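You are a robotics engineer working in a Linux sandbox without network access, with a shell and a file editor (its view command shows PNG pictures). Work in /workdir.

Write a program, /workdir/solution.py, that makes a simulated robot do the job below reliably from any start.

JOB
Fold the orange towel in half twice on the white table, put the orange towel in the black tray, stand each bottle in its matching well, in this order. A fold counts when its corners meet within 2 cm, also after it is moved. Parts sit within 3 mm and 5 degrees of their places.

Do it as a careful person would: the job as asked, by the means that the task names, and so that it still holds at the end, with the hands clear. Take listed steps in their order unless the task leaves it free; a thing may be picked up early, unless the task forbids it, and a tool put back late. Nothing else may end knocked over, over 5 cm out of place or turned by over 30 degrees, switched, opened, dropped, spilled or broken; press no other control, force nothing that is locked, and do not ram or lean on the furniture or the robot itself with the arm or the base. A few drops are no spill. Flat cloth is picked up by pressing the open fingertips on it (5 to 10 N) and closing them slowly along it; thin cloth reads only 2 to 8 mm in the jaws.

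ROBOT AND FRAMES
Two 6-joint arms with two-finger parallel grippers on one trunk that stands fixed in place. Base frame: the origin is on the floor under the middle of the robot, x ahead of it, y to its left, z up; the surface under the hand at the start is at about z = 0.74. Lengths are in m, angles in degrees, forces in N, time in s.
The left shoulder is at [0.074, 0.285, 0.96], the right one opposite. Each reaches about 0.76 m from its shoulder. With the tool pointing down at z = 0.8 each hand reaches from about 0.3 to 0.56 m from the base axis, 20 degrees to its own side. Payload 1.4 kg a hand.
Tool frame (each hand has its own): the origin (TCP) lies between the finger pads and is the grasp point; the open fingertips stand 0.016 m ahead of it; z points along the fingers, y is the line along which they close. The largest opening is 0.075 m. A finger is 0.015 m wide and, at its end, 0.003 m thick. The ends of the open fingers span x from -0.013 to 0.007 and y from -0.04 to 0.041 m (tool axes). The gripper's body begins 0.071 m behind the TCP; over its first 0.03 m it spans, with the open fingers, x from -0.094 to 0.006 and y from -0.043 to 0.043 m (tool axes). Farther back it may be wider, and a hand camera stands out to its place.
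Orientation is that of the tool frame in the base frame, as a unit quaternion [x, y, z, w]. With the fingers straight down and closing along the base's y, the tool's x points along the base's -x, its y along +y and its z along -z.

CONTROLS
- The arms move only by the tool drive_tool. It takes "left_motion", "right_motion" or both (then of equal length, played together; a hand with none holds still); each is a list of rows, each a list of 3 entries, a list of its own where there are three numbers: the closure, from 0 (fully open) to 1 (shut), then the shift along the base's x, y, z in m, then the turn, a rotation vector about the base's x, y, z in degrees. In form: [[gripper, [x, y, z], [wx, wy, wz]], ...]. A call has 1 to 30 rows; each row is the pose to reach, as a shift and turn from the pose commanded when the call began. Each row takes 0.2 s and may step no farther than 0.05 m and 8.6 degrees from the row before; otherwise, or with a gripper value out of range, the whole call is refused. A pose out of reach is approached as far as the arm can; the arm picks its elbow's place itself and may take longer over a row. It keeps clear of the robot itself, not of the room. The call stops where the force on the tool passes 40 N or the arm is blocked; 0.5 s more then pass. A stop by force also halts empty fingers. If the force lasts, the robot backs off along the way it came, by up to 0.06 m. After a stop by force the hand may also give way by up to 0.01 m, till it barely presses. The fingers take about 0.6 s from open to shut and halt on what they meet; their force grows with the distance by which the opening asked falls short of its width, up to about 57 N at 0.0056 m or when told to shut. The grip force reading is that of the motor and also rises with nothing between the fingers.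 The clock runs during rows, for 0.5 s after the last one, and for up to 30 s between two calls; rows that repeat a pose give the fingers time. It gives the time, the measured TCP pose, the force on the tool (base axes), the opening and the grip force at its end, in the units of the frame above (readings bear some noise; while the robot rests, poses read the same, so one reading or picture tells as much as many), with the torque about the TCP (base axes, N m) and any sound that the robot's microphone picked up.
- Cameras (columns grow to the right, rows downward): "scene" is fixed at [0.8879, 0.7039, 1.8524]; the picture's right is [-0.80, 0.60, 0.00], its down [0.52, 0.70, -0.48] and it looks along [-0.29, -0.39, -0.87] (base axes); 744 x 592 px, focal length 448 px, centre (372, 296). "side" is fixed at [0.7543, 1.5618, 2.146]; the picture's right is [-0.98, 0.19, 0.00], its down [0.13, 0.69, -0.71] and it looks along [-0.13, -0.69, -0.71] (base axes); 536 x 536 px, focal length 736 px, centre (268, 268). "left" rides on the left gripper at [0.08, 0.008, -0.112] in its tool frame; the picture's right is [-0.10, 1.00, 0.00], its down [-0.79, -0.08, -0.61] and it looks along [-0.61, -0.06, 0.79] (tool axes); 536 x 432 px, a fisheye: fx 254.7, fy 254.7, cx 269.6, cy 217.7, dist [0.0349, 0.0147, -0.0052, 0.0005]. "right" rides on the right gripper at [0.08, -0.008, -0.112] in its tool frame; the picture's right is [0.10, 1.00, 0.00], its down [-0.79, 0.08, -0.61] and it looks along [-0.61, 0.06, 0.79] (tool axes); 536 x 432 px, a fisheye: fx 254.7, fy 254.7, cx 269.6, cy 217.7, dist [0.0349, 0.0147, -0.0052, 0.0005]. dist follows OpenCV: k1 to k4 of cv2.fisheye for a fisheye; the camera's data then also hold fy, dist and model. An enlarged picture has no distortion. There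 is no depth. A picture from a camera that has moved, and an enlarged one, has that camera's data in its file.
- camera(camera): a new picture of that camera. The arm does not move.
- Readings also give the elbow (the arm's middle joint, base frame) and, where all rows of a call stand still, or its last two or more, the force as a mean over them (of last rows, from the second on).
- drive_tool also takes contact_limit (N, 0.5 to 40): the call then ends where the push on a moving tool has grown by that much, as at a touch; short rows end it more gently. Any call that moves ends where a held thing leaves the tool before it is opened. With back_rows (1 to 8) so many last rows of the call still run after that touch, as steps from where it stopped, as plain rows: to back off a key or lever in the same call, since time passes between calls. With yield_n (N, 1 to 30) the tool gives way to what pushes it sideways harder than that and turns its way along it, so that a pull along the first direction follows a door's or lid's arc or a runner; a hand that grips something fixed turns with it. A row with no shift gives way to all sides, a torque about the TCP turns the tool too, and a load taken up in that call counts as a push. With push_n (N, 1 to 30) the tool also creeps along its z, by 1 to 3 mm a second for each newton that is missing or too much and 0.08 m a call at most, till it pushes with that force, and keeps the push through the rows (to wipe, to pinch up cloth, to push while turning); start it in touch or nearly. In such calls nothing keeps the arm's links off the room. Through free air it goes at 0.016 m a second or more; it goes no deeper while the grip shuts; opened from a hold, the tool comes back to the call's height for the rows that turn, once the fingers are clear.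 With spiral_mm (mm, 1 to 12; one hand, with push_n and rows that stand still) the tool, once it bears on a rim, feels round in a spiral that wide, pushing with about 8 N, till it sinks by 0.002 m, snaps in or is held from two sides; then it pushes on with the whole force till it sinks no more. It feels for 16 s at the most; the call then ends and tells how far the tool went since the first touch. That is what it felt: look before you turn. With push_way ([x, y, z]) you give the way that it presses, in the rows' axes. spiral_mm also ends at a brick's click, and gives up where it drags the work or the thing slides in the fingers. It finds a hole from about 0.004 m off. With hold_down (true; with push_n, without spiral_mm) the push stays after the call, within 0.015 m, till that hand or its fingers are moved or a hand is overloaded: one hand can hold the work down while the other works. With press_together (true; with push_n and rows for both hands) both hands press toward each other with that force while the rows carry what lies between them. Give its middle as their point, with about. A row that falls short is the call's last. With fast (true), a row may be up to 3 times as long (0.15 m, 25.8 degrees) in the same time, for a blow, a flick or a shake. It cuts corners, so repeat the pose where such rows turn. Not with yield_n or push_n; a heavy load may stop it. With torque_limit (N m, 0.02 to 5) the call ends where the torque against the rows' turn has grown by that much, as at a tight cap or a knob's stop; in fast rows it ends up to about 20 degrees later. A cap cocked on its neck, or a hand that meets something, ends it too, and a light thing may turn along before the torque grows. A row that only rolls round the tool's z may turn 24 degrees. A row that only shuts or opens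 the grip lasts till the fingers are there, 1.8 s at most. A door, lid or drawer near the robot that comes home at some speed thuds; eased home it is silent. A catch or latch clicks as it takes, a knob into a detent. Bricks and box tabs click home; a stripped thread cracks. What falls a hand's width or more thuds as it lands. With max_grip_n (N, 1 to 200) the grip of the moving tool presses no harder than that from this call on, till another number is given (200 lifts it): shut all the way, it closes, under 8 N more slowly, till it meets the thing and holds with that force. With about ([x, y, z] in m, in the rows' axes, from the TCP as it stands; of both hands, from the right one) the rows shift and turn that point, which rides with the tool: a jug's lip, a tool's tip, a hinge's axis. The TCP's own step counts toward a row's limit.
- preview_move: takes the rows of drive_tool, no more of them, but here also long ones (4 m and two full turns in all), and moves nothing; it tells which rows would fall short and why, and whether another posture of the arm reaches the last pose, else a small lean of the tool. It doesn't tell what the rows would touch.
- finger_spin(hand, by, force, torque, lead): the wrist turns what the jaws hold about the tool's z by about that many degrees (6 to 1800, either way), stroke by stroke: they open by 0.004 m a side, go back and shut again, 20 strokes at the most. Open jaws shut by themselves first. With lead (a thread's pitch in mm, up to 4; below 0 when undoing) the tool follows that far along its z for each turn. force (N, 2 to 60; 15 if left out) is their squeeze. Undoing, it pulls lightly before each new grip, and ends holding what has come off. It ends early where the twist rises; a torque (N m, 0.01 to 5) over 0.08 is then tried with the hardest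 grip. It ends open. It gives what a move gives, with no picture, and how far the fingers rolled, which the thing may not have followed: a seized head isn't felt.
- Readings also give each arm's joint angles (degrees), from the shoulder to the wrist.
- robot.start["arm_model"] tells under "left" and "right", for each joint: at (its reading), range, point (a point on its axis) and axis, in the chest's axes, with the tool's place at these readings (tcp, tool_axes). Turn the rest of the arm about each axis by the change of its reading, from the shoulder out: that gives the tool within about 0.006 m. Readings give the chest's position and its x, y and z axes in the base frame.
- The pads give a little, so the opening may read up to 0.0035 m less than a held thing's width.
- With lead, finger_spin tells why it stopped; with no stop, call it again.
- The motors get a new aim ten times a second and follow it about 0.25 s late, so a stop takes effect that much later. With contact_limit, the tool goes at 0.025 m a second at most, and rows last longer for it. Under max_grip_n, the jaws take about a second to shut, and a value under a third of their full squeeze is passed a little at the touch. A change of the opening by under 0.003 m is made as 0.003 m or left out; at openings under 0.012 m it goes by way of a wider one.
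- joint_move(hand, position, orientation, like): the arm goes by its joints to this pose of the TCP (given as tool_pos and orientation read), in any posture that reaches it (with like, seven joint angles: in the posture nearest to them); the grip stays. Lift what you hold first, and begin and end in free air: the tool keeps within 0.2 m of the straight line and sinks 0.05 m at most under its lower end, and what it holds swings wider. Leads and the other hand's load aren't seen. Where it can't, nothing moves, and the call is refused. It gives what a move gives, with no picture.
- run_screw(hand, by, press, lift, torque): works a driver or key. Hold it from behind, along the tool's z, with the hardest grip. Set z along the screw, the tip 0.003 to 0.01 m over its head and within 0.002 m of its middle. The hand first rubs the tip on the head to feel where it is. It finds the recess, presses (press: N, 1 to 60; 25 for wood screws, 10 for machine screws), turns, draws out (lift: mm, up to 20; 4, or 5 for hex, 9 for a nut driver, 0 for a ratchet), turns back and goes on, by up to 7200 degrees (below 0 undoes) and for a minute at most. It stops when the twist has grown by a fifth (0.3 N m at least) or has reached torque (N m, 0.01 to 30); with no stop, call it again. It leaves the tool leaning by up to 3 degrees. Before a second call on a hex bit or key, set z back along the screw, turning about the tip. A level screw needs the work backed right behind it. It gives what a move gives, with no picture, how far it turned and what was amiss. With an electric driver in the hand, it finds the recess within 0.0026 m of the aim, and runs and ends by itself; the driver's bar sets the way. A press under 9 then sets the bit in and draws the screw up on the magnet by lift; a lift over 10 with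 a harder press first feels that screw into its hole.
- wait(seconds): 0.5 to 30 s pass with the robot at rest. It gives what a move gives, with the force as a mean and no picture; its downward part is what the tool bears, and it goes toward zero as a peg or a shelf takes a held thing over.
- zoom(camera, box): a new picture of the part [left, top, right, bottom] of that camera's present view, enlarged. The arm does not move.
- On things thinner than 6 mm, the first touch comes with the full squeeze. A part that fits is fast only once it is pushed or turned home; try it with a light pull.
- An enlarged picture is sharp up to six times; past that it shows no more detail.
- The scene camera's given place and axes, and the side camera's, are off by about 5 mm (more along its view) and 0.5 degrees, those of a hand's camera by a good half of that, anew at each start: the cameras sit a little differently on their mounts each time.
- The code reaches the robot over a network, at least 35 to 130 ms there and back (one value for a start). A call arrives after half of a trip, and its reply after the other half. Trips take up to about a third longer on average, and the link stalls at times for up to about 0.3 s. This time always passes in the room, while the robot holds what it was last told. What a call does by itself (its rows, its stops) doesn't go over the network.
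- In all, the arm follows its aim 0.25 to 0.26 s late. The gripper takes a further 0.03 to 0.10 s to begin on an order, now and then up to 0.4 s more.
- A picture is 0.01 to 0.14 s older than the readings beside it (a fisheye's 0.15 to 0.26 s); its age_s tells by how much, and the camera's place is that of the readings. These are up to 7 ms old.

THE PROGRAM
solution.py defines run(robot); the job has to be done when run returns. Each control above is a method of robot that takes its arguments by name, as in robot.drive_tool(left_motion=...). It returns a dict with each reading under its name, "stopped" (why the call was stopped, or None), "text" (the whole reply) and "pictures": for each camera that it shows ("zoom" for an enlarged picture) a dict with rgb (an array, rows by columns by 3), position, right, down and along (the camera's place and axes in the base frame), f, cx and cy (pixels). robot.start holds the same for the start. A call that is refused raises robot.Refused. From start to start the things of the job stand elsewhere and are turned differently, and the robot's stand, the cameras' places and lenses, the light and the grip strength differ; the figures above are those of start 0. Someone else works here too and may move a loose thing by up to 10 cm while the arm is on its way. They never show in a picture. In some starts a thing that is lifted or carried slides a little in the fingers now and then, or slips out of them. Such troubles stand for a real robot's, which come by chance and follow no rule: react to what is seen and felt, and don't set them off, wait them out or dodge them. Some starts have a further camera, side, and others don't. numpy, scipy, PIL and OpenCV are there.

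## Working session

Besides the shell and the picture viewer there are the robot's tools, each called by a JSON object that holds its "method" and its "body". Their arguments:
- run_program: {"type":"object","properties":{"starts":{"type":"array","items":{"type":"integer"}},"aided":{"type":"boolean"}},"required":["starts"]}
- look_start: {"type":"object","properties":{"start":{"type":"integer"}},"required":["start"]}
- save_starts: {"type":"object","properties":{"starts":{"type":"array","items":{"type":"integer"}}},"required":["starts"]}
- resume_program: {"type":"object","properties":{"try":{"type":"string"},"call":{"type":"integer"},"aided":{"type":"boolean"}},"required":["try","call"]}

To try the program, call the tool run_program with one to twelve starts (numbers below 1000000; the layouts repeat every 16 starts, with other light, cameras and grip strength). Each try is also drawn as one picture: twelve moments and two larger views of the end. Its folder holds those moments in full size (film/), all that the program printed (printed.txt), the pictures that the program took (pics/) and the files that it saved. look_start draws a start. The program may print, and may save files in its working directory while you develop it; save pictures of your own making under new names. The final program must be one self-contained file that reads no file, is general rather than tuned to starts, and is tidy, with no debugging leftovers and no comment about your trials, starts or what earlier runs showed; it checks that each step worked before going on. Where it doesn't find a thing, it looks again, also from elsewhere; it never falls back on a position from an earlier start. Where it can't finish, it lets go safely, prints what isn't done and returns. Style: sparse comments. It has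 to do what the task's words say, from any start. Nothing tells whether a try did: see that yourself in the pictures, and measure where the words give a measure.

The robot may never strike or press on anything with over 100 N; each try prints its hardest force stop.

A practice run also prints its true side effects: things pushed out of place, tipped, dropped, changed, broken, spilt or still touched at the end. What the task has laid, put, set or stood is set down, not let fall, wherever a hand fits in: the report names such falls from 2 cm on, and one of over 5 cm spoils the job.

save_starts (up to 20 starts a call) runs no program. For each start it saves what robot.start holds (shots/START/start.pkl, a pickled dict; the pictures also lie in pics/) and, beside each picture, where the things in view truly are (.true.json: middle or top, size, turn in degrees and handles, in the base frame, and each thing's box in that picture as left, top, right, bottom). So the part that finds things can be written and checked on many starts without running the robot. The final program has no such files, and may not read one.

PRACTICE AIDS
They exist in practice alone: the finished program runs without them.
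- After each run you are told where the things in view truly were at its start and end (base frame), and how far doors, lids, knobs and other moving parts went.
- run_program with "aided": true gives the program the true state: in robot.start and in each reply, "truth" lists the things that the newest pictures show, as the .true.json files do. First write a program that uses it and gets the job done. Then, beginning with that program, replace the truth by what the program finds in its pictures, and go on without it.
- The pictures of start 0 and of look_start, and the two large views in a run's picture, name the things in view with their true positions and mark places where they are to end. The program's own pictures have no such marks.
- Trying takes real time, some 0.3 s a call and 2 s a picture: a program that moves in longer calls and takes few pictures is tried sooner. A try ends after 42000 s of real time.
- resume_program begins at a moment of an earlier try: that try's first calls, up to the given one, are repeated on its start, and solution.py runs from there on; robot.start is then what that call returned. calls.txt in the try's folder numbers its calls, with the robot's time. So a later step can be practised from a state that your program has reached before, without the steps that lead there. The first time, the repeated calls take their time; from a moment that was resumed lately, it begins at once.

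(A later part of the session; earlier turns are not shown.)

```bash
cd /workdir; cat src/e_*.py; cat src/d_*.py
```

```text
Corner = namedtuple('Corner', 'tip out clean opening')
DIAGONALS = {'NR': 225, 'NL': 135, 'FL': 45, 'FR': 315}
ONE_LAYER, TWO_LAYERS, ROLLED = np.array([[0.001, 0.005], [0.002, 0.008], [0.005, 0.01]])


class Shape:
    """The outline of the towel as it lies, running anticlockwise, and its corners."""
    STEP = 0.002

    def __init__(self, rim, hidden, area):
        self.rim, self.hidden, self.area = rim, hidden, area
        self.middle = (rim.min(0) + rim.max(0)) / 2
        self.corners = self._corners()

    @classmethod
    def find(cls, view, middle, half=0.42, z=TABLE + 0.005):
        cell = half / 220
        grid = at(lattice(middle[:2] - half, middle[:2] + half, cell), z)
        seen = (view.sample(view.clear, grid) > 0.5).astype(np.uint8)
        seen[[0, -1]], seen[:, [0, -1]] = 0, 0
        cloth = cv2.GaussianBlur(view.sample(view.tint('orange'), grid), (0, 0), 1.0) * seen > 0.5
        rims = cv2.findContours(cloth.astype(np.uint8), cv2.RETR_EXTERNAL, cv2.CHAIN_APPROX_NONE)[0]
        rim = max(rims, key=cv2.contourArea, default=None)
        if rim is None or cv2.contourArea(rim) < 400:
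            return None
        cols, rows = rim[::-1, 0].T
        points, hidden = grid[rows, cols, :2], cv2.erode(seen, np.ones((5, 5), np.uint8))[rows, cols] == 0
        points = (np.roll(points, 1, 0) + points + np.roll(points, -1, 0)) / 3
        run = np.concatenate([[0], np.cumsum(np.linalg.norm(np.diff(points, axis=0), axis=1))])
        even = np.stack([np.interp(np.arange(0, run[-1], cls.STEP), run, c) for c in (*points.T, hidden)], -1)
        return cls(even[:, :2], even[:, 2] > 0, cv2.contourArea(rim) * cell ** 2)

    def _corners(self):
        n = len(self.rim)
        back, ahead = (unit(np.roll(self.rim, k, 0) - self.rim) for k in (10, -10))
        bend = np.degrees(np.arctan2(back[:, 1] * ahead[:, 0] - back[:, 0] * ahead[:, 1], (back * ahead).sum(1))) % 360
        corners = []
        for i in np.flatnonzero((bend < 150) & (bend <= np.min([np.roll(bend, k) for k in range(-10, 11)], 0))):
            if self.hidden[np.arange(i - 6, i + 7) % n].any():
                continue
            arms, rough = [], 0.0
            for side in (-1, 1):
                index = (i + side * np.arange(3, 26)) % n
                points = self.rim[index[~self.hidden[index]]]
                arms.append(unit(points[len(points) // 2:].mean(0) - points[:len(points) // 2].mean(0)))
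                rough = max(rough, np.abs((points - points.mean(0)) @ [-arms[-1][1], arms[-1][0]]).max())
            opening = (heading(arms[0]) - heading(arms[1])) % 360
            clean = ramp(abs(opening - 88), 32, 10) * ramp(rough, 0.005, 0.0018)
            corners.append(Corner(self.rim[i], -way(heading(arms[1]) + opening / 2), float(clean), opening))
        return [corner for corner in corners if corner.opening < 160]

    def masked(self, point):
        return (np.linalg.norm(self.rim[self.hidden] - point, axis=1) < 0.05).any()

    def extreme(self, out):
        """The part of the outline that lies farthest in one direction, as a corner."""
        reach = np.where(self.hidden, -9, self.rim @ out)
        return Corner(self.rim[reach > reach.max() - 0.003].mean(0), out, 0.0, 170.0)

    def corner(self, toward):
        """What serves best as the corner that points about this way."""
        out = way(toward)
        return max(self.corners + [self.extreme(out)],
                   key=lambda c: c.clean + 0.4 * ramp(c.opening, 150, 100) + 0.8 * c.out @ out + 10 * c.tip @ out)

    def quad(self):
        return {name: self.corner(out) for name, out in DIAGONALS.items()}

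    def neighbour(self, name, steps):
        """The tip of the corner that comes so many steps after this one."""
        names = list(DIAGONALS)
        return self.quad[names[names.index(name) + steps - 4]].tip

    def lack(self, name, steps):
        return SIDE * (1, 2 ** 0.5)[steps == 2] - dist(self.quad[name].tip, self.neighbour(name, steps))

    @property
    def flat(self):
        """Whether it shows four square corners a full side apart, with straight edges between them."""
        corners = list(self.quad.values())
        return all(a.clean > 0.25 and abs(dist(a.tip, b.tip) - SIDE) < 0.033 and self.strays(b.tip, a.tip) < 0.017
                   for a, b in zip(corners, corners[1:] + corners[:1]))

    def oblong(self):
        """The corners of the least rectangle round it, near right, near left, far left, far right, and how full that is."""
        middle, size, spin = cv2.minAreaRect(self.rim.astype(np.float32))
        box = cv2.boxPoints((middle, size, spin)).astype(float)
        return np.array([box[(box @ way(out)).argmax()] for out in (225, 135, 45, 315)]), self.area / (size[0] * size[1])

    def strays(self, a, b):
        """How far the outline departs from the straight line, on its way from one point to another."""
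        i, j = (np.linalg.norm(self.rim - p, axis=1).argmin() for p in (a, b))
        index = np.arange(i, i + (j - i) % len(self.rim) + 1) % len(self.rim)
        return np.abs((self.rim[index] - a) @ way(heading(b - a) + 90))[~self.hidden[index]].max(initial=0)


def tip_near(view, guess, out, z, radius, band=1.0):
    """The outermost bit of towel around a point, or None where the towel does not end there; z gives its lower and upper face."""
    grid = lattice(guess - radius, guess + radius, 0.001)
    around = (np.linalg.norm(grid - guess, axis=-1) < radius) & (np.abs((grid - guess) @ [-out[1], out[0]]) < band)
    cloth = np.all([view.sample(view.tint('orange'), at(grid, level)) > 0.5 for level in z], 0) & around
    count, labels, stats, _ = cv2.connectedComponentsWithStats(cv2.morphologyEx(cloth.astype(np.uint8), cv2.MORPH_OPEN, np.ones((3, 3), np.uint8)))
    if count < 2 or stats[1:, cv2.CC_STAT_AREA].max() < 30:
        return None
    points = grid[labels == 1 + stats[1:, cv2.CC_STAT_AREA].argmax()]
    reach = points @ out
    tip = points[reach > reach.max() - 0.0012].mean(0)
    return tip if dist(tip, guess) < radius - 0.004 and view.sample(view.clear, at([tip + 0.004 * out], z[1]))[0] > 0.5 else None


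def edge_near(view, guess, out, z, radius):
    """Where the towel ends on the line through a point."""
    seen = tip_near(view, guess, out, z, radius, 0.004)
    return None if seen is None else guess + out * ((seen - guess) @ out)


def corner_near(view, guess, out, z, radius):
    """Where the outermost edges of a corner would meet, whichever layer they belong to."""
    guess = tip_near(view, guess, out, z, radius)
    if guess is None:
        return None
    sides = way(heading(out) + np.array([45, -45]))
    edges = [edge_near(view, guess - 0.022 * other, side, z, 0.025) for side, other in (sides, sides[::-1])]
    return guess + sum(side * ((edge - guess) @ side) for side, edge in zip(sides, edges) if edge is not None)


def grip_rot(arm, point, yaw, slack=(0,), bank=np.eye(3), least=-20):
    """A turn of the hand that reaches the table here and closes about across yaw, or None."""
    best = (-1e9, None)
    for off, tilt in itertools.product(slack, range(least, 43, 4)):
        rot = bank @ tool_rot(yaw + off, tilt)
        margin = min(arm.margin(at(point, z) - rot @ TIPS, rot) for z in (TABLE - 0.012, TABLE + 0.05))
        score = min(margin, 25) - 0.1 * abs(tilt) - 0.1 * abs(wrap(off, 180)) - 0.01 * abs(wrap(yaw + off - arm.radial(point)))
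        best = max(best, (score, rot, margin), key=lambda b: b[0])
    return best[1] if best[2] > 14 else None


def pinch(arm, corner, offset, rot, width, locate, within=0.003, faces=ONE_LAYER):
    """Presses the open fingertips down at an offset from a corner of the towel and shuts them along the table.

    Gives the corner and where the fingers met. The corner is measured anew close by, unless it is too ragged for that (locate is None).
    """
    if rot is None:
        raise Setback('the towel is out of reach')
    drop = abs(rot[2, 1]) * width / 2
    pose = lambda xy, z: (at(xy, z + drop + abs(rot[2, 0]) * TIP_HALF) - rot @ TIPS, rot)
    hover = corner.tip + offset - 0.015 * rot[:2, 0]
    arm.travel(*arm.eased(at(hover, TABLE + 0.1), rot), width)
    arm.follow([arm.eased(at(hover, TABLE + 0.05 + drop), rot, 12)], 0.03)
    view = arm.look()
    seen = locate and locate(view, corner.tip, corner.out, arm.floor + faces, 0.045)
    tip = corner.tip if seen is None else seen
    beyond, *inside = view.sample(view.tint('orange'), at(tip - corner.out * np.array([[-0.035], [0.02], [0.04], [0.06]]), TABLE))
    if max(inside) < 0.5 or locate and beyond > 0.5:
        raise Setback('the towel is not where it was')
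    LOG('hover', arm.hand, 1000 * (tip - corner.tip))
    give = float(np.clip(0.06 * dist(tip, arm.kin.base) ** 2, 0.005, 0.012))
    aim, deep = tip + offset + (arm.aim - arm.pos)[:2], np.clip(arm.floor, TABLE - 0.003, TABLE + 0.003) - give - 0.001
    for attempt in range(4):
        arm.follow([pose(aim, deep + 0.04)], 0.02)
        arm.follow([pose(aim, deep)], 0.008)
        view = locate and arm.look()
        if abs(arm.lowest - TABLE) > 0.025:
            raise Setback('the hand did not get down to the table')
        arm.floor = arm.lowest
        seen = locate and locate(view, tip, corner.out, arm.floor + faces, 0.03)
        tip = tip if seen is None else seen
        miss = tip + offset - arm.tips[:2]
        LOG('touch', arm.hand, 'floor', arm.floor, 'miss', 1000 * miss, seen is None, rig_force(arm))
        if attempt == 3 or np.linalg.norm(miss) < within and arm.floor - deep > give / 2:
            break
        aim, deep = aim + miss, min(arm.floor - give, TABLE)
        arm.shift(UP * (arm.floor + 0.025 - deep))
    wanted = 8 if drop < 0.003 else 3
    if arm.force[2] > wanted + 5:
        deep = max(deep, arm.floor - max(0.003, (arm.floor - deep) * (wanted + 3) / arm.force[2]))
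    for _ in range(3):
        if arm.force[2] > wanted:
            break
        deep, before = deep - 0.004, arm.floor
        arm.follow([pose(aim, deep)])
        arm.floor = arm.lowest
        if before - arm.floor < 0.0015:
            break
    shut = arm.shut_along([pose(aim, deep - drop * ramp(row, 0.5, 10)) for row in range(1, 14)], 3, max_grip_n=40)
    grip = arm.tips[:2]
    LOG('shut', arm.hand, 1000 * (arm.tips - at(tip + offset, arm.floor)), rig_force(arm))
    arm.follow([pose(aim, arm.floor + 0.025 - drop)], 0.02)
    LOG('held', arm.hand, arm.width)
    if not shut or arm.width < 0.001:
        raise Setback('the fingers did not catch the towel')
    return tip, grip


def scoop(arm, corner, offset, rot, width, locate, faces):
    """A pinch with a banked hand, tried up to three times, each a little otherwise."""
    if rot is None:
        raise Setback('the towel is out of reach')
    closing = rot[:2, 1] * math.copysign(1, rot[:2, 1] @ offset)
    for left, deeper, bank in ((2, 0, 0), (1, 0.003, -2), (0, 0, 2)):
        try:
            return pinch(arm, corner, offset + deeper * closing, leaning(heading(closing), bank) @ rot, width, locate, faces=faces)
        except Setback as setback:
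            LOG('setback', setback)
            let_go(arm)
            if not left:
                raise


def let_go(arm, width=0.04, back=np.zeros(2)):
    arm.open(width, max_grip_n=200)
    arm.shift(at(back, 0.015))
    arm.travel(*arm.eased(at(arm.tips, TABLE + 0.12), arm.aim_rot))


class Kinematics:
    """Closed-form reach of one arm, with lengths taken from the arm model."""

    def __init__(self, model, chest):
        p, axes = np.array(model['point']), np.array(model['axis'])
        self.base, self.height = p[0][:2] + chest[:2], p[1][2] + chest[2]
        self.offset = dist(p[1][:2], p[0][:2])
        self.upper, self.fore = dist(p[3], p[1]), dist(p[4], p[3])
        self.kink = model['at'][3] - math.degrees(math.acos(unit(p[3] - p[1]) @ unit(p[4] - p[3])))
        centre = p[6] + axes[6] * ((p[5] - p[6]) @ axes[6])
        self.wrist = dist(centre, p[4])
        self.centre = np.array(model['tool_axes']) @ (centre - np.array(model['tcp']))

    def angles(self, pos, rot):
        """The six joints' angles for a pose, in radians, and how far the arm could still stretch."""
        w = pos + rot @ self.centre
        slew = math.atan2(w[1] - self.base[1], w[0] - self.base[0])
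        c, s = math.cos(slew), math.sin(slew)
        x, y, z = (np.array([[c, s, 0], [-s, c, 0], [0, 0, 1]]) @ rot).T
        pitch = math.atan2(z[0], z[2]) % (2 * math.pi)
        out = math.hypot(w[0] - self.base[0], w[1] - self.base[1]) - self.offset - self.wrist * math.sin(pitch)
        up = w[2] - self.height - self.wrist * math.cos(pitch)
        span = math.hypot(out, up)
        bend = math.acos(max(-1, min(1, (span ** 2 - self.upper ** 2 - self.fore ** 2) / (2 * self.upper * self.fore))))
        shoulder = math.atan2(out, up) - math.atan2(self.fore * math.sin(bend), self.upper + self.fore * math.cos(bend))
        roll = -math.atan2(*(v[0] * math.cos(pitch) - v[2] * math.sin(pitch) for v in (y, x)))
        side = -math.atan2(z[1], math.hypot(z[0], z[2]))
        return np.array([slew, shoulder, bend, pitch - shoulder - bend, side, roll]), self.upper + self.fore - span

    def pose(self, angles):
        links, slopes = np.array([self.upper, self.fore, self.wrist]), np.cumsum(angles[1:4])
        slew = cv2.Rodrigues(UP * angles[0])[0]
        rot = slew
        for axis in ([0, slopes[2], 0.0], [angles[4], 0, 0.0], [0.0, 0, angles[5]]):
            rot = rot @ cv2.Rodrigues(np.array(axis))[0]
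        w = slew @ [self.offset + links @ np.sin(slopes), 0, self.height + links @ np.cos(slopes)]
        return w + [*self.base, 0] - rot @ self.centre, rot

    def offset_pose(self, pos, rot, offsets):
        """The pose that results when the joints stand off by so much."""
        angles = self.angles(pos, rot)[0]
        moved, turned = self.pose(angles + offsets)
        return pos + moved - self.pose(angles)[0], turned

    def margin(self, pos, rot, offsets, most_roll):
        """Room left to the nearest limit, in degrees or, for the stretch, millimetres."""
        angles, stretch = self.angles(pos, rot)
        slew, shoulder, bend, wrist, side, roll = np.degrees(angles - offsets)
        return min(1000 * stretch, 170 - bend - self.kink, 88 - abs(wrist - self.kink), 88 - abs(side), most_roll - abs(roll),
                   118 - shoulder, shoulder + 60, 120 - abs(slew))


def between(a, b, t):
    """A pose between two; the hand turns about the vertical the way that faces away from the robot."""
    first, last = (Rot.from_matrix(pose[1] @ DOWN_POSE).as_euler('YXZ') for pose in (a, b))
    if angle(a[1], b[1]) < 60:
        rot = Rot.from_rotvec(Rot.from_matrix(b[1] @ a[1].T).as_rotvec() * t).as_matrix() @ a[1]
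    else:
        rot = Rot.from_euler('YXZ', first + (last - first) * t).as_matrix() @ DOWN_POSE
    return a[0] + (b[0] - a[0]) * t, rot


class Arm:
    """One arm: keeps the commanded pose, turns paths into rows and looks through the hand's camera."""

    def __init__(self, rig, hand):
        self.rig, self.hand = rig, hand
        start = rig.robot.start
        self.kin = Kinematics(start['arm_model'][hand], np.array(start['chest position']))
        self.white, self.floor = balance(start['pictures'][hand]['rgb']), TABLE
        self.offsets, self.mount, self.calibrated = np.zeros(6), np.zeros(3), 0.85
        self.aim, self.aim_rot, self.grip = self.pos, self.rot, closure(self.width)

    def true(self, pos, rot, sign=1):
        """A pose as read with the joints' offsets taken out or, with sign -1, the other way round."""
        return self.kin.offset_pose(pos, rot, sign * self.offsets)

    def correct(self, offsets):
        aim = self.true(self.aim, self.aim_rot, -1)
        self.offsets = offsets
        self.aim, self.aim_rot = self.true(*aim)

    def margin(self, pos, rot, most_roll=124):
        return self.kin.margin(pos, rot, self.offsets, most_roll)

    @property
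    def read(self):
        last = self.rig.last
        return np.array(last[self.hand + '_tool_pos'], float), Rot.from_quat(last[self.hand + '_orientation']).as_matrix()

    @property
    def pos(self):
        return self.true(*self.read)[0]

    @property
    def rot(self):
        return self.true(*self.read)[1]

    @property
    def width(self):
        return float(self.rig.last[self.hand + '_width'])

    @property
    def force(self):
        return np.array(self.rig.last[self.hand + '_contact_force'], float)

    @property
    def tips(self):
        return self.pos + self.rot @ TIPS

    @property
    def lowest(self):
        return self.tips[2] - np.abs(self.rot[2, :2]) @ [TIP_HALF, self.width / 2]

    def radial(self, point):
        return heading(point[:2] - self.kin.base)

    def eased(self, point, rot, need=16, about=TIPS):
        """The pose that puts a point of the tool here, leaned and rolled no more than the reach asks for."""
        best = (-1e9, None)
        for deg in sorted(range(-30, 80, 2), key=abs):
            lean = leaning(self.radial(point), deg) @ rot
            roll = math.degrees(self.kin.angles(point - lean @ about, lean)[0][5] - self.offsets[5])
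            lean = lean @ turn(UP, np.clip(roll, -116, 116) - roll)
            pos = point - lean @ about
            best = max(best, (self.margin(pos, lean, 134) - 0.02 * abs(deg), (pos, lean)), key=lambda b: b[0])
            if best[0] > need:
                break
        return best[1]

    def steps(self, path, step=0.04, count=None):
        """Poses one row apart along a path of (position, rotation)."""
        poses, a = [], (self.aim, self.aim_rot)
        for b in path:
            n = count or max(1, math.ceil(dist(a[0], b[0]) / step - 1e-6), math.ceil(angle(a[1], b[1]) / 7.4))
            while True:
                leg = [between(a, b, i / n) for i in range(n + 1)]
                if max(angle(u[1], v[1]) for u, v in zip(leg, leg[1:])) <= 7.5:
                    break
                n += 1
            poses, a = poses + leg[1:], b
        return poses

    def rows(self, poses):
        """The rows for these poses; the grip may be a list of closures, of which the last one stays."""
        origin, turned = self.true(self.aim, self.aim_rot, -1)
        grips = np.concatenate([np.atleast_1d(self.grip), np.full(len(poses), np.ravel(self.grip)[-1])])
        self.grip = float(grips[-1])
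        return [[float(grip), (pos - origin).tolist(), Rot.from_matrix(rot @ turned.T).as_rotvec(degrees=True).tolist()]
                for grip, (pos, rot) in zip(grips, (self.true(*pose, -1) for pose in poses))]

    def follow(self, path, step=0.04, **options):
        return self.rig.play({self: self.steps(path, step)}, **options)

    def shift(self, by, step=0.02, **options):
        return self.follow([(self.aim + by, self.aim_rot)], step, **options)

    def nudge(self, by, turned=np.eye(3), rise=0.02):
        """Corrects the pose by coming at it anew from above and from one side, so that the joints' friction always acts alike."""
        aim, rot = self.aim + by, turned @ self.aim_rot
        out = at(aim[:2] - self.kin.base, 0)
        aside = 0.01 * (np.cross(UP, out) - out)
        return self.follow([(aim + UP * rise + aside, rot), (aim + UP * rise * 0.6, rot), (aim, rot)], 0.012)

    def travel(self, pos, rot, width=None):
        """Goes to a pose by way of a height that is clear of all things."""
        if width is not None:
            self.grip = closure(width)
        a, b = (self.aim, self.aim_rot), (pos, rot)
        if dist(a[0][:2], b[0][:2]) > 0.03 or angle(a[1], b[1]) > 25:
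            corners = [a] + [(at(p, max(p[2], TABLE + 0.17 + 0.06 * abs(r[2, 0]))), r) for p, r in (a, b)] + [b]
        else:
            corners = [a, b]
        path = []
        for u, v in zip(corners, corners[1:]):
            n = math.ceil(max(dist(u[0], v[0]) / 0.04, angle(u[1], v[1]) / 6.5) - 1e-3)
            path += [self.eased(*between(u, v, (i + 1) / n), 10, np.zeros(3)) for i in range(n)]
        return self.follow(path[:-1] + [b], 0.044)

    def open(self, width, rows=2, **options):
        self.grip = closure(width)
        return self.rig.play({self: [(self.aim, self.aim_rot)] * rows}, **options)

    def shut_along(self, poses, lead, **options):
        """Shuts the fingers evenly along these poses; they are told to be shut some rows before the last."""
        self.grip = np.minimum(np.linspace(self.grip, 1 + (1 - self.grip) * lead / (len(poses) - lead), len(poses) + 1)[1:], 1)
        return self.rig.play({self: poses}, **options) or self.open(0, 5)

    def look(self, box=None, rest=True):
        if rest:
            self.rig.wait()
        robot = self.rig.robot
        pic = robot.zoom(camera=self.hand, box=box)['pictures']['zoom'] if box else robot.camera(camera=self.hand)['pictures'][self.hand]
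        view, (pos, rot) = View(pic, self.white), self.read
        view.pos, view.rot = self.pos + self.rot @ ((view.pos - pos) @ rot + self.mount), self.rot @ rot.T @ view.rot
        if not box and self.width > 0.055 and self.calibrated < 0.95:
            self.calibrate(view)
        hide_hand(view, self.pos, self.rot, self.width)
        hide_plate(view)
        return view

    @staticmethod
    def coverage(points, pos, rot):
        """The share of these points that the camera sees past the fingers from a pose."""
        rays = unit((points - pos) @ rot - CAMERA)
        ahead = np.degrees(np.arctan2(-rays[:, 0], rays[:, 2]))
        return (ramp(ahead, -10, -4) * ramp(ahead, np.where(np.abs(rays[:, 1]) < 0.17, 48, 32), 26) * (np.abs(rays[:, 1]) < 0.7)).mean()

    def overlook(self, points):
        """Looks at these points from where the camera best takes them in."""
        middle, best = points.mean(0), (-1e9, None)
        for back, z, tilt, spin in itertools.product(np.arange(-0.06, 0.31, 0.03), np.arange(0.93, 1.14, 0.025),
                                                     range(0, 46, 5), (0, -30, 30)):
            out = self.radial(middle)
            pos, rot = at(middle[:2] - back * way(out), z), leaning(out, tilt) @ tool_rot(out + spin)
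            if pos[0] < 0.2 or self.margin(pos, rot) < 12:
                continue
            eye = pos + rot @ CAMERA - middle
            slant = math.degrees(math.acos(unit(eye)[2]))
            score = self.coverage(points, pos, rot) - 0.003 * slant - 0.2 * np.linalg.norm(eye) - 0.0003 * abs(spin)
            best = max(best, (score, (pos, rot)), key=lambda b: b[0])
        self.travel(*best[1], MAX_OPEN)
        return self.look()

    def peer(self, point, out, half):
        """An enlarged picture of what lies round a point, taken aslant from this side of it."""
        best, points = (-1e9, None), at(point[:2] + box_rim(np.array([half, half]), 2), point[2])
        for rise, spin, ahead, aside in itertools.product((50, 60, 70), range(-100, 101, 25), range(-20, 41, 10), range(-30, 31, 15)):
            eye = point + 0.27 * at(out * way(rise)[0], way(rise)[1])
            rot = leaning(self.radial(eye), ahead) @ leaning(self.radial(eye) + 90, aside) @ tool_rot(self.radial(eye) + spin)
            pos = eye - rot @ CAMERA
            if pos[0] > 0.24:
                score = min(self.margin(pos, rot), 14) + 30 * self.coverage(points, pos, rot) - 0.2 * rise - 0.03 * (abs(ahead) + abs(aside))
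                best = max(best, (score, (pos, rot)), key=lambda b: b[0])
        self.travel(*best[1], MAX_OPEN)
        view = self.look()
        middle, span = view.project(point), np.array([1.24, 1]) * view.f * half / 0.24
        return view, self.look(np.clip([middle - span, middle + span], 0, view.rgb.shape[1::-1]).round().astype(int).ravel().tolist(), False)

    def vantages(self, points, count):
        """Poses that all have these points in view and differ as much as they can."""
        draws, poses = np.random.default_rng(0).uniform(-1, 1, (3000, 6)), []
        for x, y, z, spin, ahead, aside in draws:
            pos = at(points.mean(0)[:2] + [0.17 * x - 0.05, 0.28 * y], 1.01 + 0.08 * z)
            out = self.radial(pos)
            rot = leaning(out, 20 + 25 * ahead) @ leaning(out + 90, 25 * aside) @ tool_rot(out + 70 * spin)
            if pos[0] > 0.23 and self.margin(pos, rot) > 14:
                poses.append((self.coverage(points, pos, rot), pos, rot))
        poses = [pose[1:] for pose in sorted(poses, key=lambda pose: -pose[0])[:40]]
        angles = np.array([self.kin.angles(*pose)[0] for pose in poses]) * [1, 1, 1, 1, 1, 0.3]
        chosen = [0]
        while len(chosen) < count:
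            chosen.append(np.linalg.norm(angles[:, None] - angles[chosen], axis=-1).min(1).argmax())
        return [poses[i] for i in chosen]

    def calibrate(self, view):
        """Measures how the camera sits on its mount from the outline of the open fingers."""
        corners = np.array([[-0.0186, 0.0228], [0.0022, 0.0043], [0.0019, 0.0014], [-0.0074, 0.0013], [-0.0327, 0.0062]])
        edge = np.concatenate([np.linspace(a, b, 4, endpoint=False) for a, b in zip(corners, corners[1:])])
        edge, pos, rot = at(edge + [0, self.width / 2], TIPS[2]), self.pos, self.rot
        x, found = view.fit(lambda x: [(pos + (e + at(x, 0)) @ rot.T, 1) for e in (edge[::-1], edge * [1, -1, 1])], [0.003, 0.003])
        if found > self.calibrated:
            self.mount, self.calibrated = self.mount - at(x, 0), found
            view.pos = view.pos - rot @ at(x, 0)
            LOG('mount', self.hand, 1000 * self.mount, found)

    def park(self):
        side = math.copysign(1, self.kin.base[1])
        self.travel(*self.eased(np.array([0.28, 0.42 * side, 0.98]), tool_rot(20 * side)), MAX_OPEN)


class Rig:
    """Both arms and the latest readings."""

    def __init__(self, robot):
        self.robot, self.last = robot, robot.start
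        self.left, self.right = Arm(self, 'left'), Arm(self, 'right')

    def play(self, plans, **options):
        """Runs poses on one or both arms; tells whether they got there."""
        n = max(len(poses) for poses in plans.values())
        for i in range(0, n, 30):
            parts = {arm: (poses + poses[-1:] * n)[i:min(n, i + 30)] for arm, poses in plans.items()}
            self.last = self.robot.drive_tool(**options, **{arm.hand + '_motion': arm.rows(poses) for arm, poses in parts.items()})
            arrived, short = not self.last['stopped'], 'out of reach' in self.last['text']
            for arm, poses in parts.items():
                arm.aim, arm.aim_rot = poses[-1]
                astray = dist(arm.pos, arm.aim) > (0.012 if short else 0.045) or angle(arm.rot, arm.aim_rot) > (3 if short else 12)
                LOG('call', arm, astray)
                if astray or self.last['stopped']:
                    arm.aim, arm.aim_rot, arrived = arm.pos, arm.rot, False
            if not arrived:
                return False
        return True

    def together(self, paths, step=0.03, **options):
        """Moves both arms through paths of equally many legs, leg by leg in step."""
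        plans, start = {arm: [] for arm in paths}, {arm: (arm.aim, arm.aim_rot) for arm in paths}
        for legs in zip(*paths.values()):
            n = max(len(arm.steps([leg], step)) for arm, leg in zip(paths, legs))
            for arm, leg in zip(paths, legs):
                plans[arm] += arm.steps([leg], count=n)
                arm.aim, arm.aim_rot = leg
        for arm in paths:
            arm.aim, arm.aim_rot = start[arm]
        return self.play(plans, **options)

    def wait(self):
        self.last = self.robot.wait(seconds=0.5)
```

```bash
cd /workdir; cat src/g_*.py; cat src/h_*.py
```

```text
TILTS = np.arange(-180, 180, 5)
YAWS = np.arange(0, 360, 10)
HOLDS = np.array([[tool_rot(yaw, tilt) for yaw in YAWS] for tilt in TILTS])
LYING = at(way(np.arange(0, 360, 15)), 0)
ROOMY, TIGHT = 0.016, 0.003
PLAY = 0.009

Grasp = namedtuple('Grasp', 'room height hold')


def hand_points(width):
    """Points on the fingers, the gripper's body and the camera, in the tool's frame."""
    points = [[x, side * (width / 2 + y), 0.016 - 0.087 * t] for t in np.linspace(0, 1, 9) for side in (-1, 1)
              for x in np.linspace(0.007, -0.009 - 0.07 * t, 2 + round(6 * t)) for y in (0, 0.004 + 0.016 * t)]
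    points += itertools.product(np.linspace(-0.094, 0.006, 6), np.linspace(-0.05, 0.05, 6), [-0.071])
    points += itertools.product((-0.1, -0.05, 0.0), (-0.05, 0, 0.05), (-0.11, -0.16))
    points += itertools.product((0.06, 0.08, 0.1), (-0.028, -0.008, 0.012), (-0.096, -0.13))
    return np.array(points + [[0.03, 0, -0.12]])


class Stand:
    """All the ways in which the hand can hold a bottle at one place: below the shoulder or, far off, by the cap."""

    def __init__(self, job, bottle, flattest=180):
        arm, self.bottle, self.gaps = job.arm, bottle, {}
        body = max(0.053, bottle.height - 0.045)
        self.heights = np.where((TILTS > 62) & bottle.upright, bottle.height - CAP_HEIGHT / 2, body)
        rots, places = bottle.frame @ HOLDS, bottle.grip(self.heights[:, None, None]) + np.zeros((len(YAWS), 3))
        out = way(arm.radial(bottle.foot))
        reach = np.full(rots.shape[:2], -99.0)
        for i, j in np.argwhere((rots[..., 2, 2] < -0.15) & (np.abs(rots[..., 2, 1]) < 0.3) & (np.abs(TILTS) <= flattest)[:, None]):
            reach[i, j] = min(arm.margin(places[i, j] + UP * rise, rots[i, j]) for rise in (0, 0.055))
        self.able = reach > min(8, reach.max() - 12)
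        rots, places = rots[self.able], places[self.able]
        self.points = places[:, None] + hand_points(2 * (bottle.radius + PLAY)) @ rots.swapaxes(-1, -2)
        eyes = places + UP * 0.03 + rots @ CAMERA
        self.sight = np.linspace(eyes, bottle.foot + UP * 0.025 + 0.02 * at(unit(eyes - bottle.foot), 0), 14, axis=1)
        self.free = np.min([job.floor_gap(self.points).min(-1) + 0.006, plate_gap(self.points).min(-1) - 0.01,
                            0.008 + plate_gap(self.sight).min(-1), (reach[self.able] - 8).clip(0) / 700], 0).clip(max=ROOMY)
        self.strain = 0.001 * (np.linalg.norm(rots[:, :2, 2] - 0.25 * out, axis=1) + 0.5 * (1 + unit(rots[:, :2, 0]) @ out)) + 0.02 * np.abs(rots[:, 2, 1])

    def rooms(self, others):
        for other in others:
            if other not in self.gaps:
                self.gaps[other] = np.minimum(other.gap(self.points).min(-1), 0.01 + 0.4 * other.gap(self.sight).min(-1).clip(0))
        rooms = np.full(self.able.shape, -1.0)
        rooms[self.able] = np.min([self.free] + [self.gaps[other] for other in others], 0) - self.strain
        return rooms

    def grasp(self, others, tilt=None):
        rooms = self.rooms(others)
        i = rooms.max(1).argmax() if tilt is None else tilt
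        return Grasp(rooms[i].max(), self.heights[i], self.bottle.frame @ HOLDS[i, rooms[i].argmax()])


def transfer(start, goal, others):
    """The room and the best two grasps, of one tilt to the bottle, that take it from one stand to another."""
    rooms = [stand.rooms(others).max(1) for stand in (start, goal)]
    tilt = (np.minimum(*rooms) + 0.1 * sum(rooms) - (start.heights != goal.heights)).argmax()
    return min(room[tilt] for room in rooms), start.grasp(others, tilt), goal.grasp(others, tilt)


class BottleJob:
    """Stands each bottle in the well of its colour, with the right arm."""

    def __init__(self, rig, tray):
        self.rig, self.arm, self.tray, self.near = rig, rig.right, tray, tray
        self.bottles, self.seated, self.held, self.surveys, self.tried = {}, set(), None, 0, []

    def home(self, colour):
        return Bottle(colour, self.near.well(colour) - UP * WELL_DEPTH)

    def others(self, colour):
        return [self.home(name) if name in self.seated else bottle for name, bottle in self.bottles.items() if name != colour]

    def floor_gap(self, points):
        """Height of points over the table, the tray and the towel in it."""
        local = (at(points, 0) - self.tray.middle) @ self.tray.rot[:, :2]
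        tray, towel = self.tray.gap(points), (np.abs(local - [0, BAY]) - 0.1).max(-1)
        height = points[..., 2] - TABLE
        return np.min([height, np.maximum(tray, height - RIM), np.maximum(towel, height - self.pile)], 0)

    @property
    def pile(self):
        """How high the towel stands; a bottle that has fallen on it shows how low it is there."""
        return min([0.05] + [b.point(b.height / 2)[2] - b.radius - TABLE for name, b in self.bottles.items()
                             if name not in self.seated and self.tray.gap(b.foot) < 0])

    def on_table(self, points, border=0.0):
        x, y = np.moveaxis(points[..., :2] - self.tray.middle[:2], -1, 0)
        return (x > border - 0.175) & (x < 0.535 - border) & (y > border - 0.405) & (y < 0.785 - border)

    def screen(self, view, colour):
        """Hides what stands in front of a bottle or might be taken for it."""
        view = view.anew()
        for other in self.others(colour):
            if colour == 'white' or colour not in self.bottles or dist(other.foot, view.pos) < dist(self.bottles[colour].foot, view.pos):
                view.hide(other.hull(view), 0.004)
        return view

    def spot(self, view, colour, places, axes=(UP,), expected=False):
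        """The bottle of this colour at one of these places, and how well it fits the picture."""
        view, best = self.screen(view, colour), (0.6 if expected else 0.85 if colour == 'white' else 0.75, None)
        for score, bottle in itertools.islice(Bottle(colour).search(view, places, axes), 5):
            if score < 0.9 or best[0] > 0.93:
                break
            loose = not bottle.upright or self.tray.gap(bottle.foot) < 0
            found = [bottle.refine(view, spread, lean * (8 if loose else 1)) for spread, lean in ((0.008, 0.02), (0.003, 0.01))][-1]
            LOG('spot', colour, bottle.upright, score, found, bottle.shows(view), bottle)
            best = max(best, (found - 0.5 * ramp(bottle.shows(view), 0.7, 0.25) - 0.04 * loose, bottle), key=lambda fit: fit[0])
        return best

    def inspect(self):
        """Looks at the tray anew and tells which bottles stand in their wells."""
        view = self.arm.overlook(at(self.tray.middle[:2] + box_rim(TRAY_HALF, 3), TABLE + RIM))
        seen = Tray.find(view, self.tray.colours)
        if seen is None:
            self.tray = find_tray(self.arm, self.tray)
            view = self.arm.look()
            seen = Tray.find(view, self.tray.colours) or self.tray
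        self.near, self.seated, self.bottles = seen, set(), {}
        for colour in sorted(SIZES, key=lambda name: dist(seen.well(name), view.pos)):
            bottle, screened = self.home(colour), self.screen(view, colour)
            found = bottle.refine(screened, 0.003, 0.02, WELL_DEPTH)
            LOG('inspect', colour, found, bottle.shows(screened, WELL_DEPTH), 1000 * (bottle.foot - self.home(colour).foot))
            if found > 0.78 and bottle.shows(screened, WELL_DEPTH) > 0.55 and dist(bottle.foot, self.home(colour).foot) < 0.01:
                self.seated.add(colour)
                self.bottles[colour] = bottle
        self.near = self.tray = Tray(at(seen.middle, TABLE + RIM), heading(seen.rot[:, 0]), seen.colours)

    def survey(self):
        """Looks over the table till it has seen all the bottles, standing or lying."""
        self.inspect()
        places = at(lattice(self.tray.middle[:2] - [0.2, 0.45], self.tray.middle[:2] + [0.54, 0.5], 0.008), TABLE)
        places = places[self.on_table(places, -0.015)]
        places[self.tray.gap(places) < 0, 2] += 0.022
        shifts = [[0.02, -0.27], [0.25, -0.2], [0, -0.03], [-0.06, -0.3], [0.27, 0.03], [0.15, -0.32], [0.05, 0.25], [0.3, 0.25]]
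        for shift in shifts[self.surveys % 2:] + shifts[:self.surveys % 2]:
            missing = [colour for colour in SIZES if colour not in self.bottles]
            if not missing:
                break
            middle = self.tray.middle[:2] + shift
            view = self.arm.overlook(at(middle + box_rim(np.array([0.16, 0.14]), 2), TABLE + 0.05))
            around = places[np.linalg.norm(places[:, :2] - middle, axis=1) < 0.4]
            for colour in missing:
                fit = self.spot(view, colour, around)
                if fit[0] < 0.93:
                    fit = max(fit, self.spot(view, colour, around[::2], LYING), key=lambda fit: fit[0])
                if fit[1]:
                    self.bottles[colour] = fit[1].settled(self.tray.gap(fit[1].foot) < 0.05)
        self.surveys += 1

    def plan(self):
        """The bottle to move next, its two grasps and where it goes; the order is the one that leaves most room."""
        todo = [colour for colour in self.bottles if colour not in self.seated]
        starts = {colour: Stand(self, self.bottles[colour]) for colour in todo}
        goals = {colour: Stand(self, self.home(colour), 45) for colour in todo}
        standing = [b for b in self.others(None) if b.colour in self.seated]

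        @functools.cache
        def best(left):
            options = [(0.0, None)] if not left else []
            for colour in sorted(left):
                others = standing + [(starts if name in left else goals)[name].bottle for name in todo if name != colour]
                direct = transfer(starts[colour], goals[colour], others)[0]
                relayed = min(starts[colour].grasp(others).room, goals[colour].grasp(others).room) - 0.005
                cost = (ROOMY - max(direct, relayed)) ** 2 + 0.001 * len(left) * max(0, self.tried.count(colour) - 2)
                options.append((cost + best(left - {colour})[0], (colour, direct >= relayed)))
            return min(options, key=lambda option: option[0])

        colour, direct = best(frozenset(todo))[1]
        others, self.tried = self.others(colour), self.tried + [colour]
        goal = goals[colour] if direct else self.layby(starts[colour], goals[colour], others)
        room, pick, place = transfer(starts[colour], goal, others)
        if room < -0.005:
            raise Setback(f'there is no room to move the {colour} bottle')
        return colour, pick, place, goal.bottle, direct

    def free_places(self, colour, near, out, count):
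        """Free places on the table about so far from the shoulder, the nearest first."""
        places = at(lattice(self.tray.middle[:2] - [0.2, 0.4], self.tray.middle[:2] + [0.4, 0.4], 0.03), TABLE).reshape(-1, 3)
        gap = np.min([self.tray.gap(places), places[:, 0] - 0.2] + [other.gap(places) for other in self.others(colour)], 0)
        off = np.abs(np.linalg.norm(places[:, :2] - self.arm.kin.base, axis=1) - out)
        score = np.minimum(gap, 0.1) - 0.3 * off - 0.05 * np.linalg.norm(places - near, axis=1) + self.on_table(places, 0.07)
        return places[np.argsort(-score)[:count]]

    def layby(self, start, goal, others):
        """A place to put a bottle down and take it anew, where one grasp can't bring it to its well."""
        bottle = start.bottle
        places = np.concatenate([self.free_places(bottle.colour, bottle.foot, out, 2) for out in (0.36, 0.45, 0.53)])
        stands = [Stand(self, Bottle(bottle.colour, place)) for place in places]
        room, stand = max(((min(transfer(start, s, others)[0], transfer(s, goal, others)[0] + 0.004), s) for s in stands), key=lambda r: r[0])
        if room > TIGHT or bottle.upright:
            return stand
        axes = [at(way(self.arm.radial(places[2]) + off), 0) for off in (135, 180, 225)]
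        stands = [Stand(self, Bottle(bottle.colour, place + UP * bottle.radius - axis * bottle.height / 2, axis))
                  for place in places[:4] for axis in axes]
        return max(stands, key=lambda s: min(transfer(start, s, others)[0], transfer(s, stand, others)[0] + 0.004))

    def pick(self, colour, grasp):
        """Looks for a bottle from close by, straddles it and grips it."""
        arm, bottle = self.arm, self.bottles[colour]
        hover = max(bottle.point(bottle.height)[2] - bottle.grip(grasp.height)[2], bottle.radius) + 0.035
        above = bottle.grip(grasp.height) + UP * hover - 0.04 * at(grasp.hold[:, 2], 0)
        arm.travel(*arm.eased(above, grasp.hold, 8, np.zeros(3)), 2 * (bottle.radius + PLAY))
        view = arm.look()
        for other in [bottle] + [b for b in self.others(colour) if b.colour not in self.seated and dist(b.foot, bottle.foot) < 0.12]:
            under = other.point(other.height / 2 * (not other.upright)) - UP * other.radius * (not other.upright)
            seen = self.spot(view, other.colour, under + at(lattice((-0.035, -0.035), (0.036, 0.036), 0.005), 0), [other.axis], True)[1]
            if other is bottle and (seen is None or seen.axis @ bottle.axis < 0.97):
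                raise Setback(f'the {colour} bottle is not where it was')
            self.bottles[other.colour] = seen or other
        LOG('hover', colour, 1000 * (self.bottles[colour].foot - bottle.foot), self.bottles[colour].axis, 1000 * (arm.aim - arm.pos))
        rot = swing(bottle.axis, self.bottles[colour].settled(True).axis) @ grasp.hold
        bottle = self.bottles[colour]
        if min([1] + [o.gap(bottle.grip(grasp.height) + hand_points(arm.width) @ rot.T).min() for o in self.others(colour)]) < min(grasp.room - 0.008, 0):
            raise Setback(f'another bottle is in the way of the {colour} one')
        arm.nudge(bottle.grip(grasp.height) - arm.pos, rot @ arm.aim_rot.T, hover)
        for attempt in range(3):
            found = bottle.refine(self.screen(arm.look().anew(True), colour), 0.005, 0.01 if bottle.upright else 0.04)
            miss = bottle.grip(grasp.height) - arm.pos
            LOG('straddle', found, 1000 * miss, bottle.axis)
            if found < 0.55:
                raise Setback(f'the {colour} bottle is not between the fingers')
            if attempt == 2 or np.linalg.norm(miss[:2]) < 0.0025 and abs(miss[2]) < 0.004:
                break
            arm.nudge(miss)
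        self.held = Bottle(colour, (bottle.foot - arm.pos) @ arm.rot * [1, 0, 1], unit(bottle.axis @ arm.rot * [1, 0, 1]))
        del self.bottles[colour]
        arm.open(0.0, max_grip_n=30)
        self.check()

    def check(self):
        if self.arm.width < 0.018 or 'left the tool' in str(self.rig.last['stopped']):
            colour, self.held = self.held.colour, None
            raise Setback(f'the {colour} bottle left the fingers')

    def in_hand(self):
        return Bottle(self.held.colour, self.arm.pos + self.arm.rot @ self.held.foot, self.arm.rot @ self.held.axis)

    def regard(self, view, doubt=0.7):
        """Measures anew how the bottle sits in the fingers, where it may have slid."""
        view, bottle = view.anew(True), self.in_hand()
        for other in self.others(bottle.colour):
            if dist(other.foot, view.pos) < dist(bottle.foot, view.pos):
                view.hide(other.hull(view), 0.01)
        found = bottle.refine_held(view, self.arm.pos, self.arm.rot, 1.3)
        if found < doubt:
            slid = self.in_hand()
            better = [slid.refine_held(view, self.arm.pos, self.arm.rot, slack) for slack in (8, 4, 1.5)][-1]
            found, bottle = max((found + 0.06, bottle), (better, slid), key=lambda fit: fit[0])
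        foot, axis = (bottle.foot - self.arm.pos) @ self.arm.rot, bottle.axis @ self.arm.rot
        LOG('regard', found, 1000 * (foot - self.held.foot), np.degrees(axis - self.held.axis))
        self.held = Bottle(bottle.colour, foot, axis)

    def holding(self, foot, rot, axis=UP):
        """The pose, turned about like rot, that holds the bottle along an axis with its foot here."""
        rot = swing(rot @ self.held.axis, axis) @ rot
        return foot - rot @ self.held.foot, rot

    def carry(self, end):
        """Takes the bottle to a pose of the hand, no higher over the table than the things on the way ask for."""
        arm, held, others = self.arm, self.held, self.others(self.held.colour)
        upright = self.in_hand().upright and (end[1] @ held.axis)[2] > 0.9
        rim = np.array([np.cross(held.axis, [0, 1, 0]), [0, 1, 0]]) * held.radius
        body = np.concatenate([held.point(z) + way(np.arange(0, 360, 30)) @ rim for z in (0, 0.035, 0.07)] + [[held.point(held.height)]])
        hull, lifts = np.concatenate([body, hand_points(arm.width)]), np.arange(0, 0.14, 0.02)
        joints = [arm.kin.angles(*pose)[0] for pose in ((arm.aim, arm.aim_rot), end)]

        def route(via):
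            stops = np.array([arm.aim[:2], via, end[0][:2]])
            run = np.cumsum([0, dist(stops[0], via), dist(via, stops[2]) + 1e-6])
            shares = np.linspace(0, 1, 3 + int(max(run[-1] / 0.02, angle(arm.aim_rot, end[1]) / 6)))
            rots = [arm.kin.pose(joints[0] + (joints[1] - joints[0]) * t)[1] for t in shares]
            rots = np.array([self.holding(UP, rot)[1] for rot in rots] if upright else rots)
            places = at(np.stack([np.interp(shares * run[-1], run, c) for c in stops.T], -1), 0)
            points = places[:, None] + hull @ rots.swapaxes(-1, -2)
            ground = TABLE + 0.018 + (self.pile + 0.003) * ramp(self.tray.gap(points), 0.05, 0.015)
            places[:, 2] = (ground - points[..., 2]).max(1)
            tried = points + UP * (places[:, 2:, None] + lifts[:, None, None, None])
            blocked = np.min([np.ones(tried.shape[:2])] + [other.gap(tried).min(-1) for other in others], 0)
            need = (blocked < np.minimum(0.013, blocked[0, [0, -1]].min() - 0.001).clip(0.004)).sum(0).clip(max=len(lifts) - 1)
            need = np.max([np.pad(need, 1)[k:k + len(need)] for k in range(3)], 0)
            places[:, 2] += lifts[need]
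            return run[-1] + 3 * lifts[need].sum() + plate_gap(points + UP * places[:, 2:, None]).clip(max=0).sum() * -9, list(zip(places, rots))

        vias = [p[:2] + far * way(out) for p in (arm.aim, end[0]) for far in (0.06, 0.12) for out in range(0, 360, 45)]
        vias = [via for via in vias if self.on_table(via, 0.03) and via[0] > 0.22 and 0.25 < dist(via, arm.kin.base) < 0.6]
        cost, poses = min(map(route, vias + [(arm.aim + end[0])[:2] / 2]), key=lambda r: r[0])
        LOG('route', cost, len(poses), max(pos[2] for pos, _ in poses) - arm.aim[2])
        poses = [(at(arm.aim, max(poses[0][0][2], arm.aim[2])), arm.aim_rot)] + [arm.eased(*pose, 5, np.zeros(3)) for pose in poses[1:]]
        arrived = arm.follow(poses + [end], 0.025)
        self.check()
        if not arrived:
            raise Setback('the arm was stopped')

    def sight(self, reach=0.0):
        """Finds the held bottle and its well in one picture; gives the step from its foot to the well's mouth."""
        colour, tray, view = self.held.colour, self.near, self.arm.look()
        self.regard(view, 0.9 if reach else 0.7)
        view.hide(self.in_hand().hull(view), 0.006)
        if reach:
            tray.shift_to(view, reach)
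        for other in self.others(colour):
            view.hide(other.hull(view), 0.006)
        found = [tray.refine(view, tray.rings() + tray.sides(view), spread, 0.01) for spread in (0.004, 0.002)][-1]
        step = tray.well(colour) - self.in_hand().foot
        LOG('sight', found, 1000 * step, np.degrees(tray.rot[:2, 2] - self.in_hand().axis[:2]), self.tray.colours.index(colour), colour)
        if found < 0.5:
            raise Setback('the wells are not where they were')
        return step

    def lower(self, most):
        """Lowers the bottle in short steps, by no more than this, till something bears it; tells how far it went."""
        arm, start, bears, slow = self.arm, self.arm.pos, self.arm.force[2], False
        for _ in range(12):
            before = arm.pos
            arm.shift(np.clip(0.5 * at(start - before, 0), -0.001, 0.001) * (start[2] - before[2] < 0.012) - UP * 0.007, 0.004)
            LOG('lower', 1000 * (arm.pos - start), arm.force)
            self.check()
            push, again, slow = arm.force[2] - bears, slow, before[2] - arm.pos[2] < 0.003
            if start[2] - arm.pos[2] > most or push > 6 or slow and (again or push > 2.5):
                break
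        return start[2] - arm.pos[2]

    def insert(self, rot):
        """Brings the bottle over its well by sight and lowers it in."""
        arm, colour = self.arm, self.held.colour
        self.near = copy.copy(self.tray)
        self.carry(self.holding(self.near.well(colour) + [0, -0.035, 0.04], rot))
        for _ in range(4):
            self.sight(0.03)
            pos, turned = self.holding(self.near.well(colour) + UP * 0.014, arm.rot)
            arm.nudge(pos - arm.pos, turned @ arm.rot.T)
            step = self.sight()
            for _ in range(3):
                if np.linalg.norm(step[:2]) > 0.0015:
                    arm.nudge(at(step, step[2] + 0.014 - np.clip(step[2] + 0.014, -0.006, 0.004)))
                    step = self.sight()
            hover = arm.aim
            sunk = self.lower(WELL_DEPTH - step[2]) + step[2]
            LOG('sunk', sunk)
            if sunk > 0.015:
                return
            arm.follow([(hover + [0, aside, 0.026], arm.aim_rot) for aside in (0, -0.035)], 0.01)
            self.check()
        raise Setback(f'the {colour} bottle would not go into its well')

    def set_down(self, goal, rot):
        arm = self.arm
        self.carry(self.holding(goal.foot + UP * 0.02, rot, goal.axis))
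        self.regard(arm.look(), 0.9)
        pos, turned = self.holding(goal.foot + UP * 0.015, arm.rot, goal.axis)
        arm.nudge(pos - arm.pos, turned @ arm.rot.T, 0.01)
        self.lower(0.035)

    def release(self):
        arm, self.held = self.arm, None
        arm.open(max(arm.width + 2 * PLAY, 0.055), max_grip_n=200)
        arm.follow([arm.eased(arm.aim + UP * rise, arm.aim_rot, 8, np.zeros(3)) for rise in (0.02, 0.04, 0.06, 0.085)], 0.02)

    def move_next(self):
        colour, pick, place, goal, direct = self.plan()
        LOG('plan', colour, direct, pick.room, place.room, [(heading(-g.hold[:, 0]), math.degrees(math.acos(-g.hold[2, 2]))) for g in (pick, place)], goal.foot, goal.axis)
        self.pick(colour, pick)
        if direct:
            self.insert(place.hold)
            self.seated.add(colour)
        else:
            self.set_down(goal, place.hold)
        self.bottles[colour], self.near = goal, self.tray
        self.release()

    def put_aside(self):
        """Frees the hand after a setback, setting down what it still holds."""
        self.near = self.tray
        if self.held:
            bottle = self.in_hand()
            axis = UP if bottle.upright else unit(at(bottle.axis, 0))
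            place = self.free_places(bottle.colour, bottle.foot, 0.45, 1)[0]
            rot = turn(UP, (self.arm.radial(place) - self.arm.radial(bottle.foot)) * bottle.upright) @ self.arm.rot
            with contextlib.suppress(Setback):
                self.set_down(Bottle(bottle.colour, place + UP * bottle.radius * (not bottle.upright), axis), rot)
        self.release()

    def stand_all(self):
        """Gives the colours of the bottles that are not in their wells at the end."""
        for _ in range(8):
            try:
                self.survey()
                if len(self.seated) == len(SIZES):
                    break
                for _ in range(12):
                    if len(self.seated) < len(self.bottles):
                        self.move_next()
            except Setback as setback:
                LOG('setback', setback)
                self.put_aside()
        return [colour for colour in SIZES if colour not in self.seated]

def find_tray(arm, known=None):
    """Looks for the tray where it was last seen, else all over the table."""
    middle = known.middle[:2] if known else np.array([0.4, -0.1])
    for shift in ([0, 0], [0, 0.06], [0.08, 0], [-0.08, 0], [0, -0.1], [0.1, 0.1], [-0.08, 0.1]):
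        view = arm.overlook(at(middle + shift + box_rim(TRAY_HALF + (0 if known else 0.03), 3), TABLE + RIM / 2))
        tray = Tray.find(view, known and known.colours)
        if tray:
            return Tray(at(tray.middle, TABLE + RIM), heading(tray.rot[:, 0]), tray.colours)
    raise Setback('the tray is not to be seen')


def true_arms(rig):
    """Finds the offsets of both arms' joints from several views of the tray, and gives the tray."""
    arms, sights = [rig.right, rig.left], []
    rig.left.park()
    tray = find_tray(rig.right)

    def misfit(x):
        level, rows = turn(UP, x[14]), [x[:12] / 0.03, x[14:] / 2]
        for i, read, middle, rot in sights:
            pos, turned = arms[i].kin.offset_pose(*read, x[6 * i:6 * i + 6])
            rows += [(pos + turned @ middle - at(x[12:14], TABLE + RIM)) / 0.003,
                     cv2.Rodrigues(turned @ rot @ level.T)[0].ravel() / [0.01, 0.01, 0.005]]
        return np.concatenate(rows)

    x = np.concatenate([np.zeros(12), tray.middle[:2], [0.0]])
    for i, arm in enumerate(arms):
        for pose in arm.vantages(at(tray.middle[:2] + box_rim(TRAY_HALF, 3), TABLE + RIM), 5):
            arm.travel(*pose, MAX_OPEN)
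            seen = Tray.find(arm.look(), tray.colours)
            LOG('tray', arm.hand, seen and 1000 * seen.middle, seen and Rot.from_matrix(seen.rot).as_rotvec(degrees=True))
            if seen:
                sights.append((i, arm.read, (seen.middle - arm.pos) @ arm.rot, arm.rot.T @ seen.rot))
                x = least_squares(misfit, x, loss='soft_l1', f_scale=2).x
                arm.correct(x[6 * i:6 * i + 6])
        arm.park()
    rig.right.correct(x[:6])
    tray = Tray(at(x[12:14], TABLE + RIM), x[14], tray.colours)
    LOG('offsets', np.degrees(x[:6]), np.degrees(x[6:12]), 1000 * x[12:14], x[14], np.abs(misfit(x)).mean())
    LOG('keep', rig, tray)
    return tray


def run(robot):
    rig, undone = Rig(robot), ['fold the towel and put it in the tray', 'stand the bottles in their wells']
    try:
        towel = TowelJob(rig, true_arms(rig))
        if towel.work():
            del undone[0]
            LOG('stage', 'bottles')
            undone = [f'stand the {colour} bottle in its well' for colour in BottleJob(rig, towel.tray).stand_all()]
    except Setback as setback:
        print('Stopped:', setback)
    for arm in (rig.right, rig.left):
        arm.park()
    print('Not done: ' + '; '.join(undone) if undone else 'Done.')
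```

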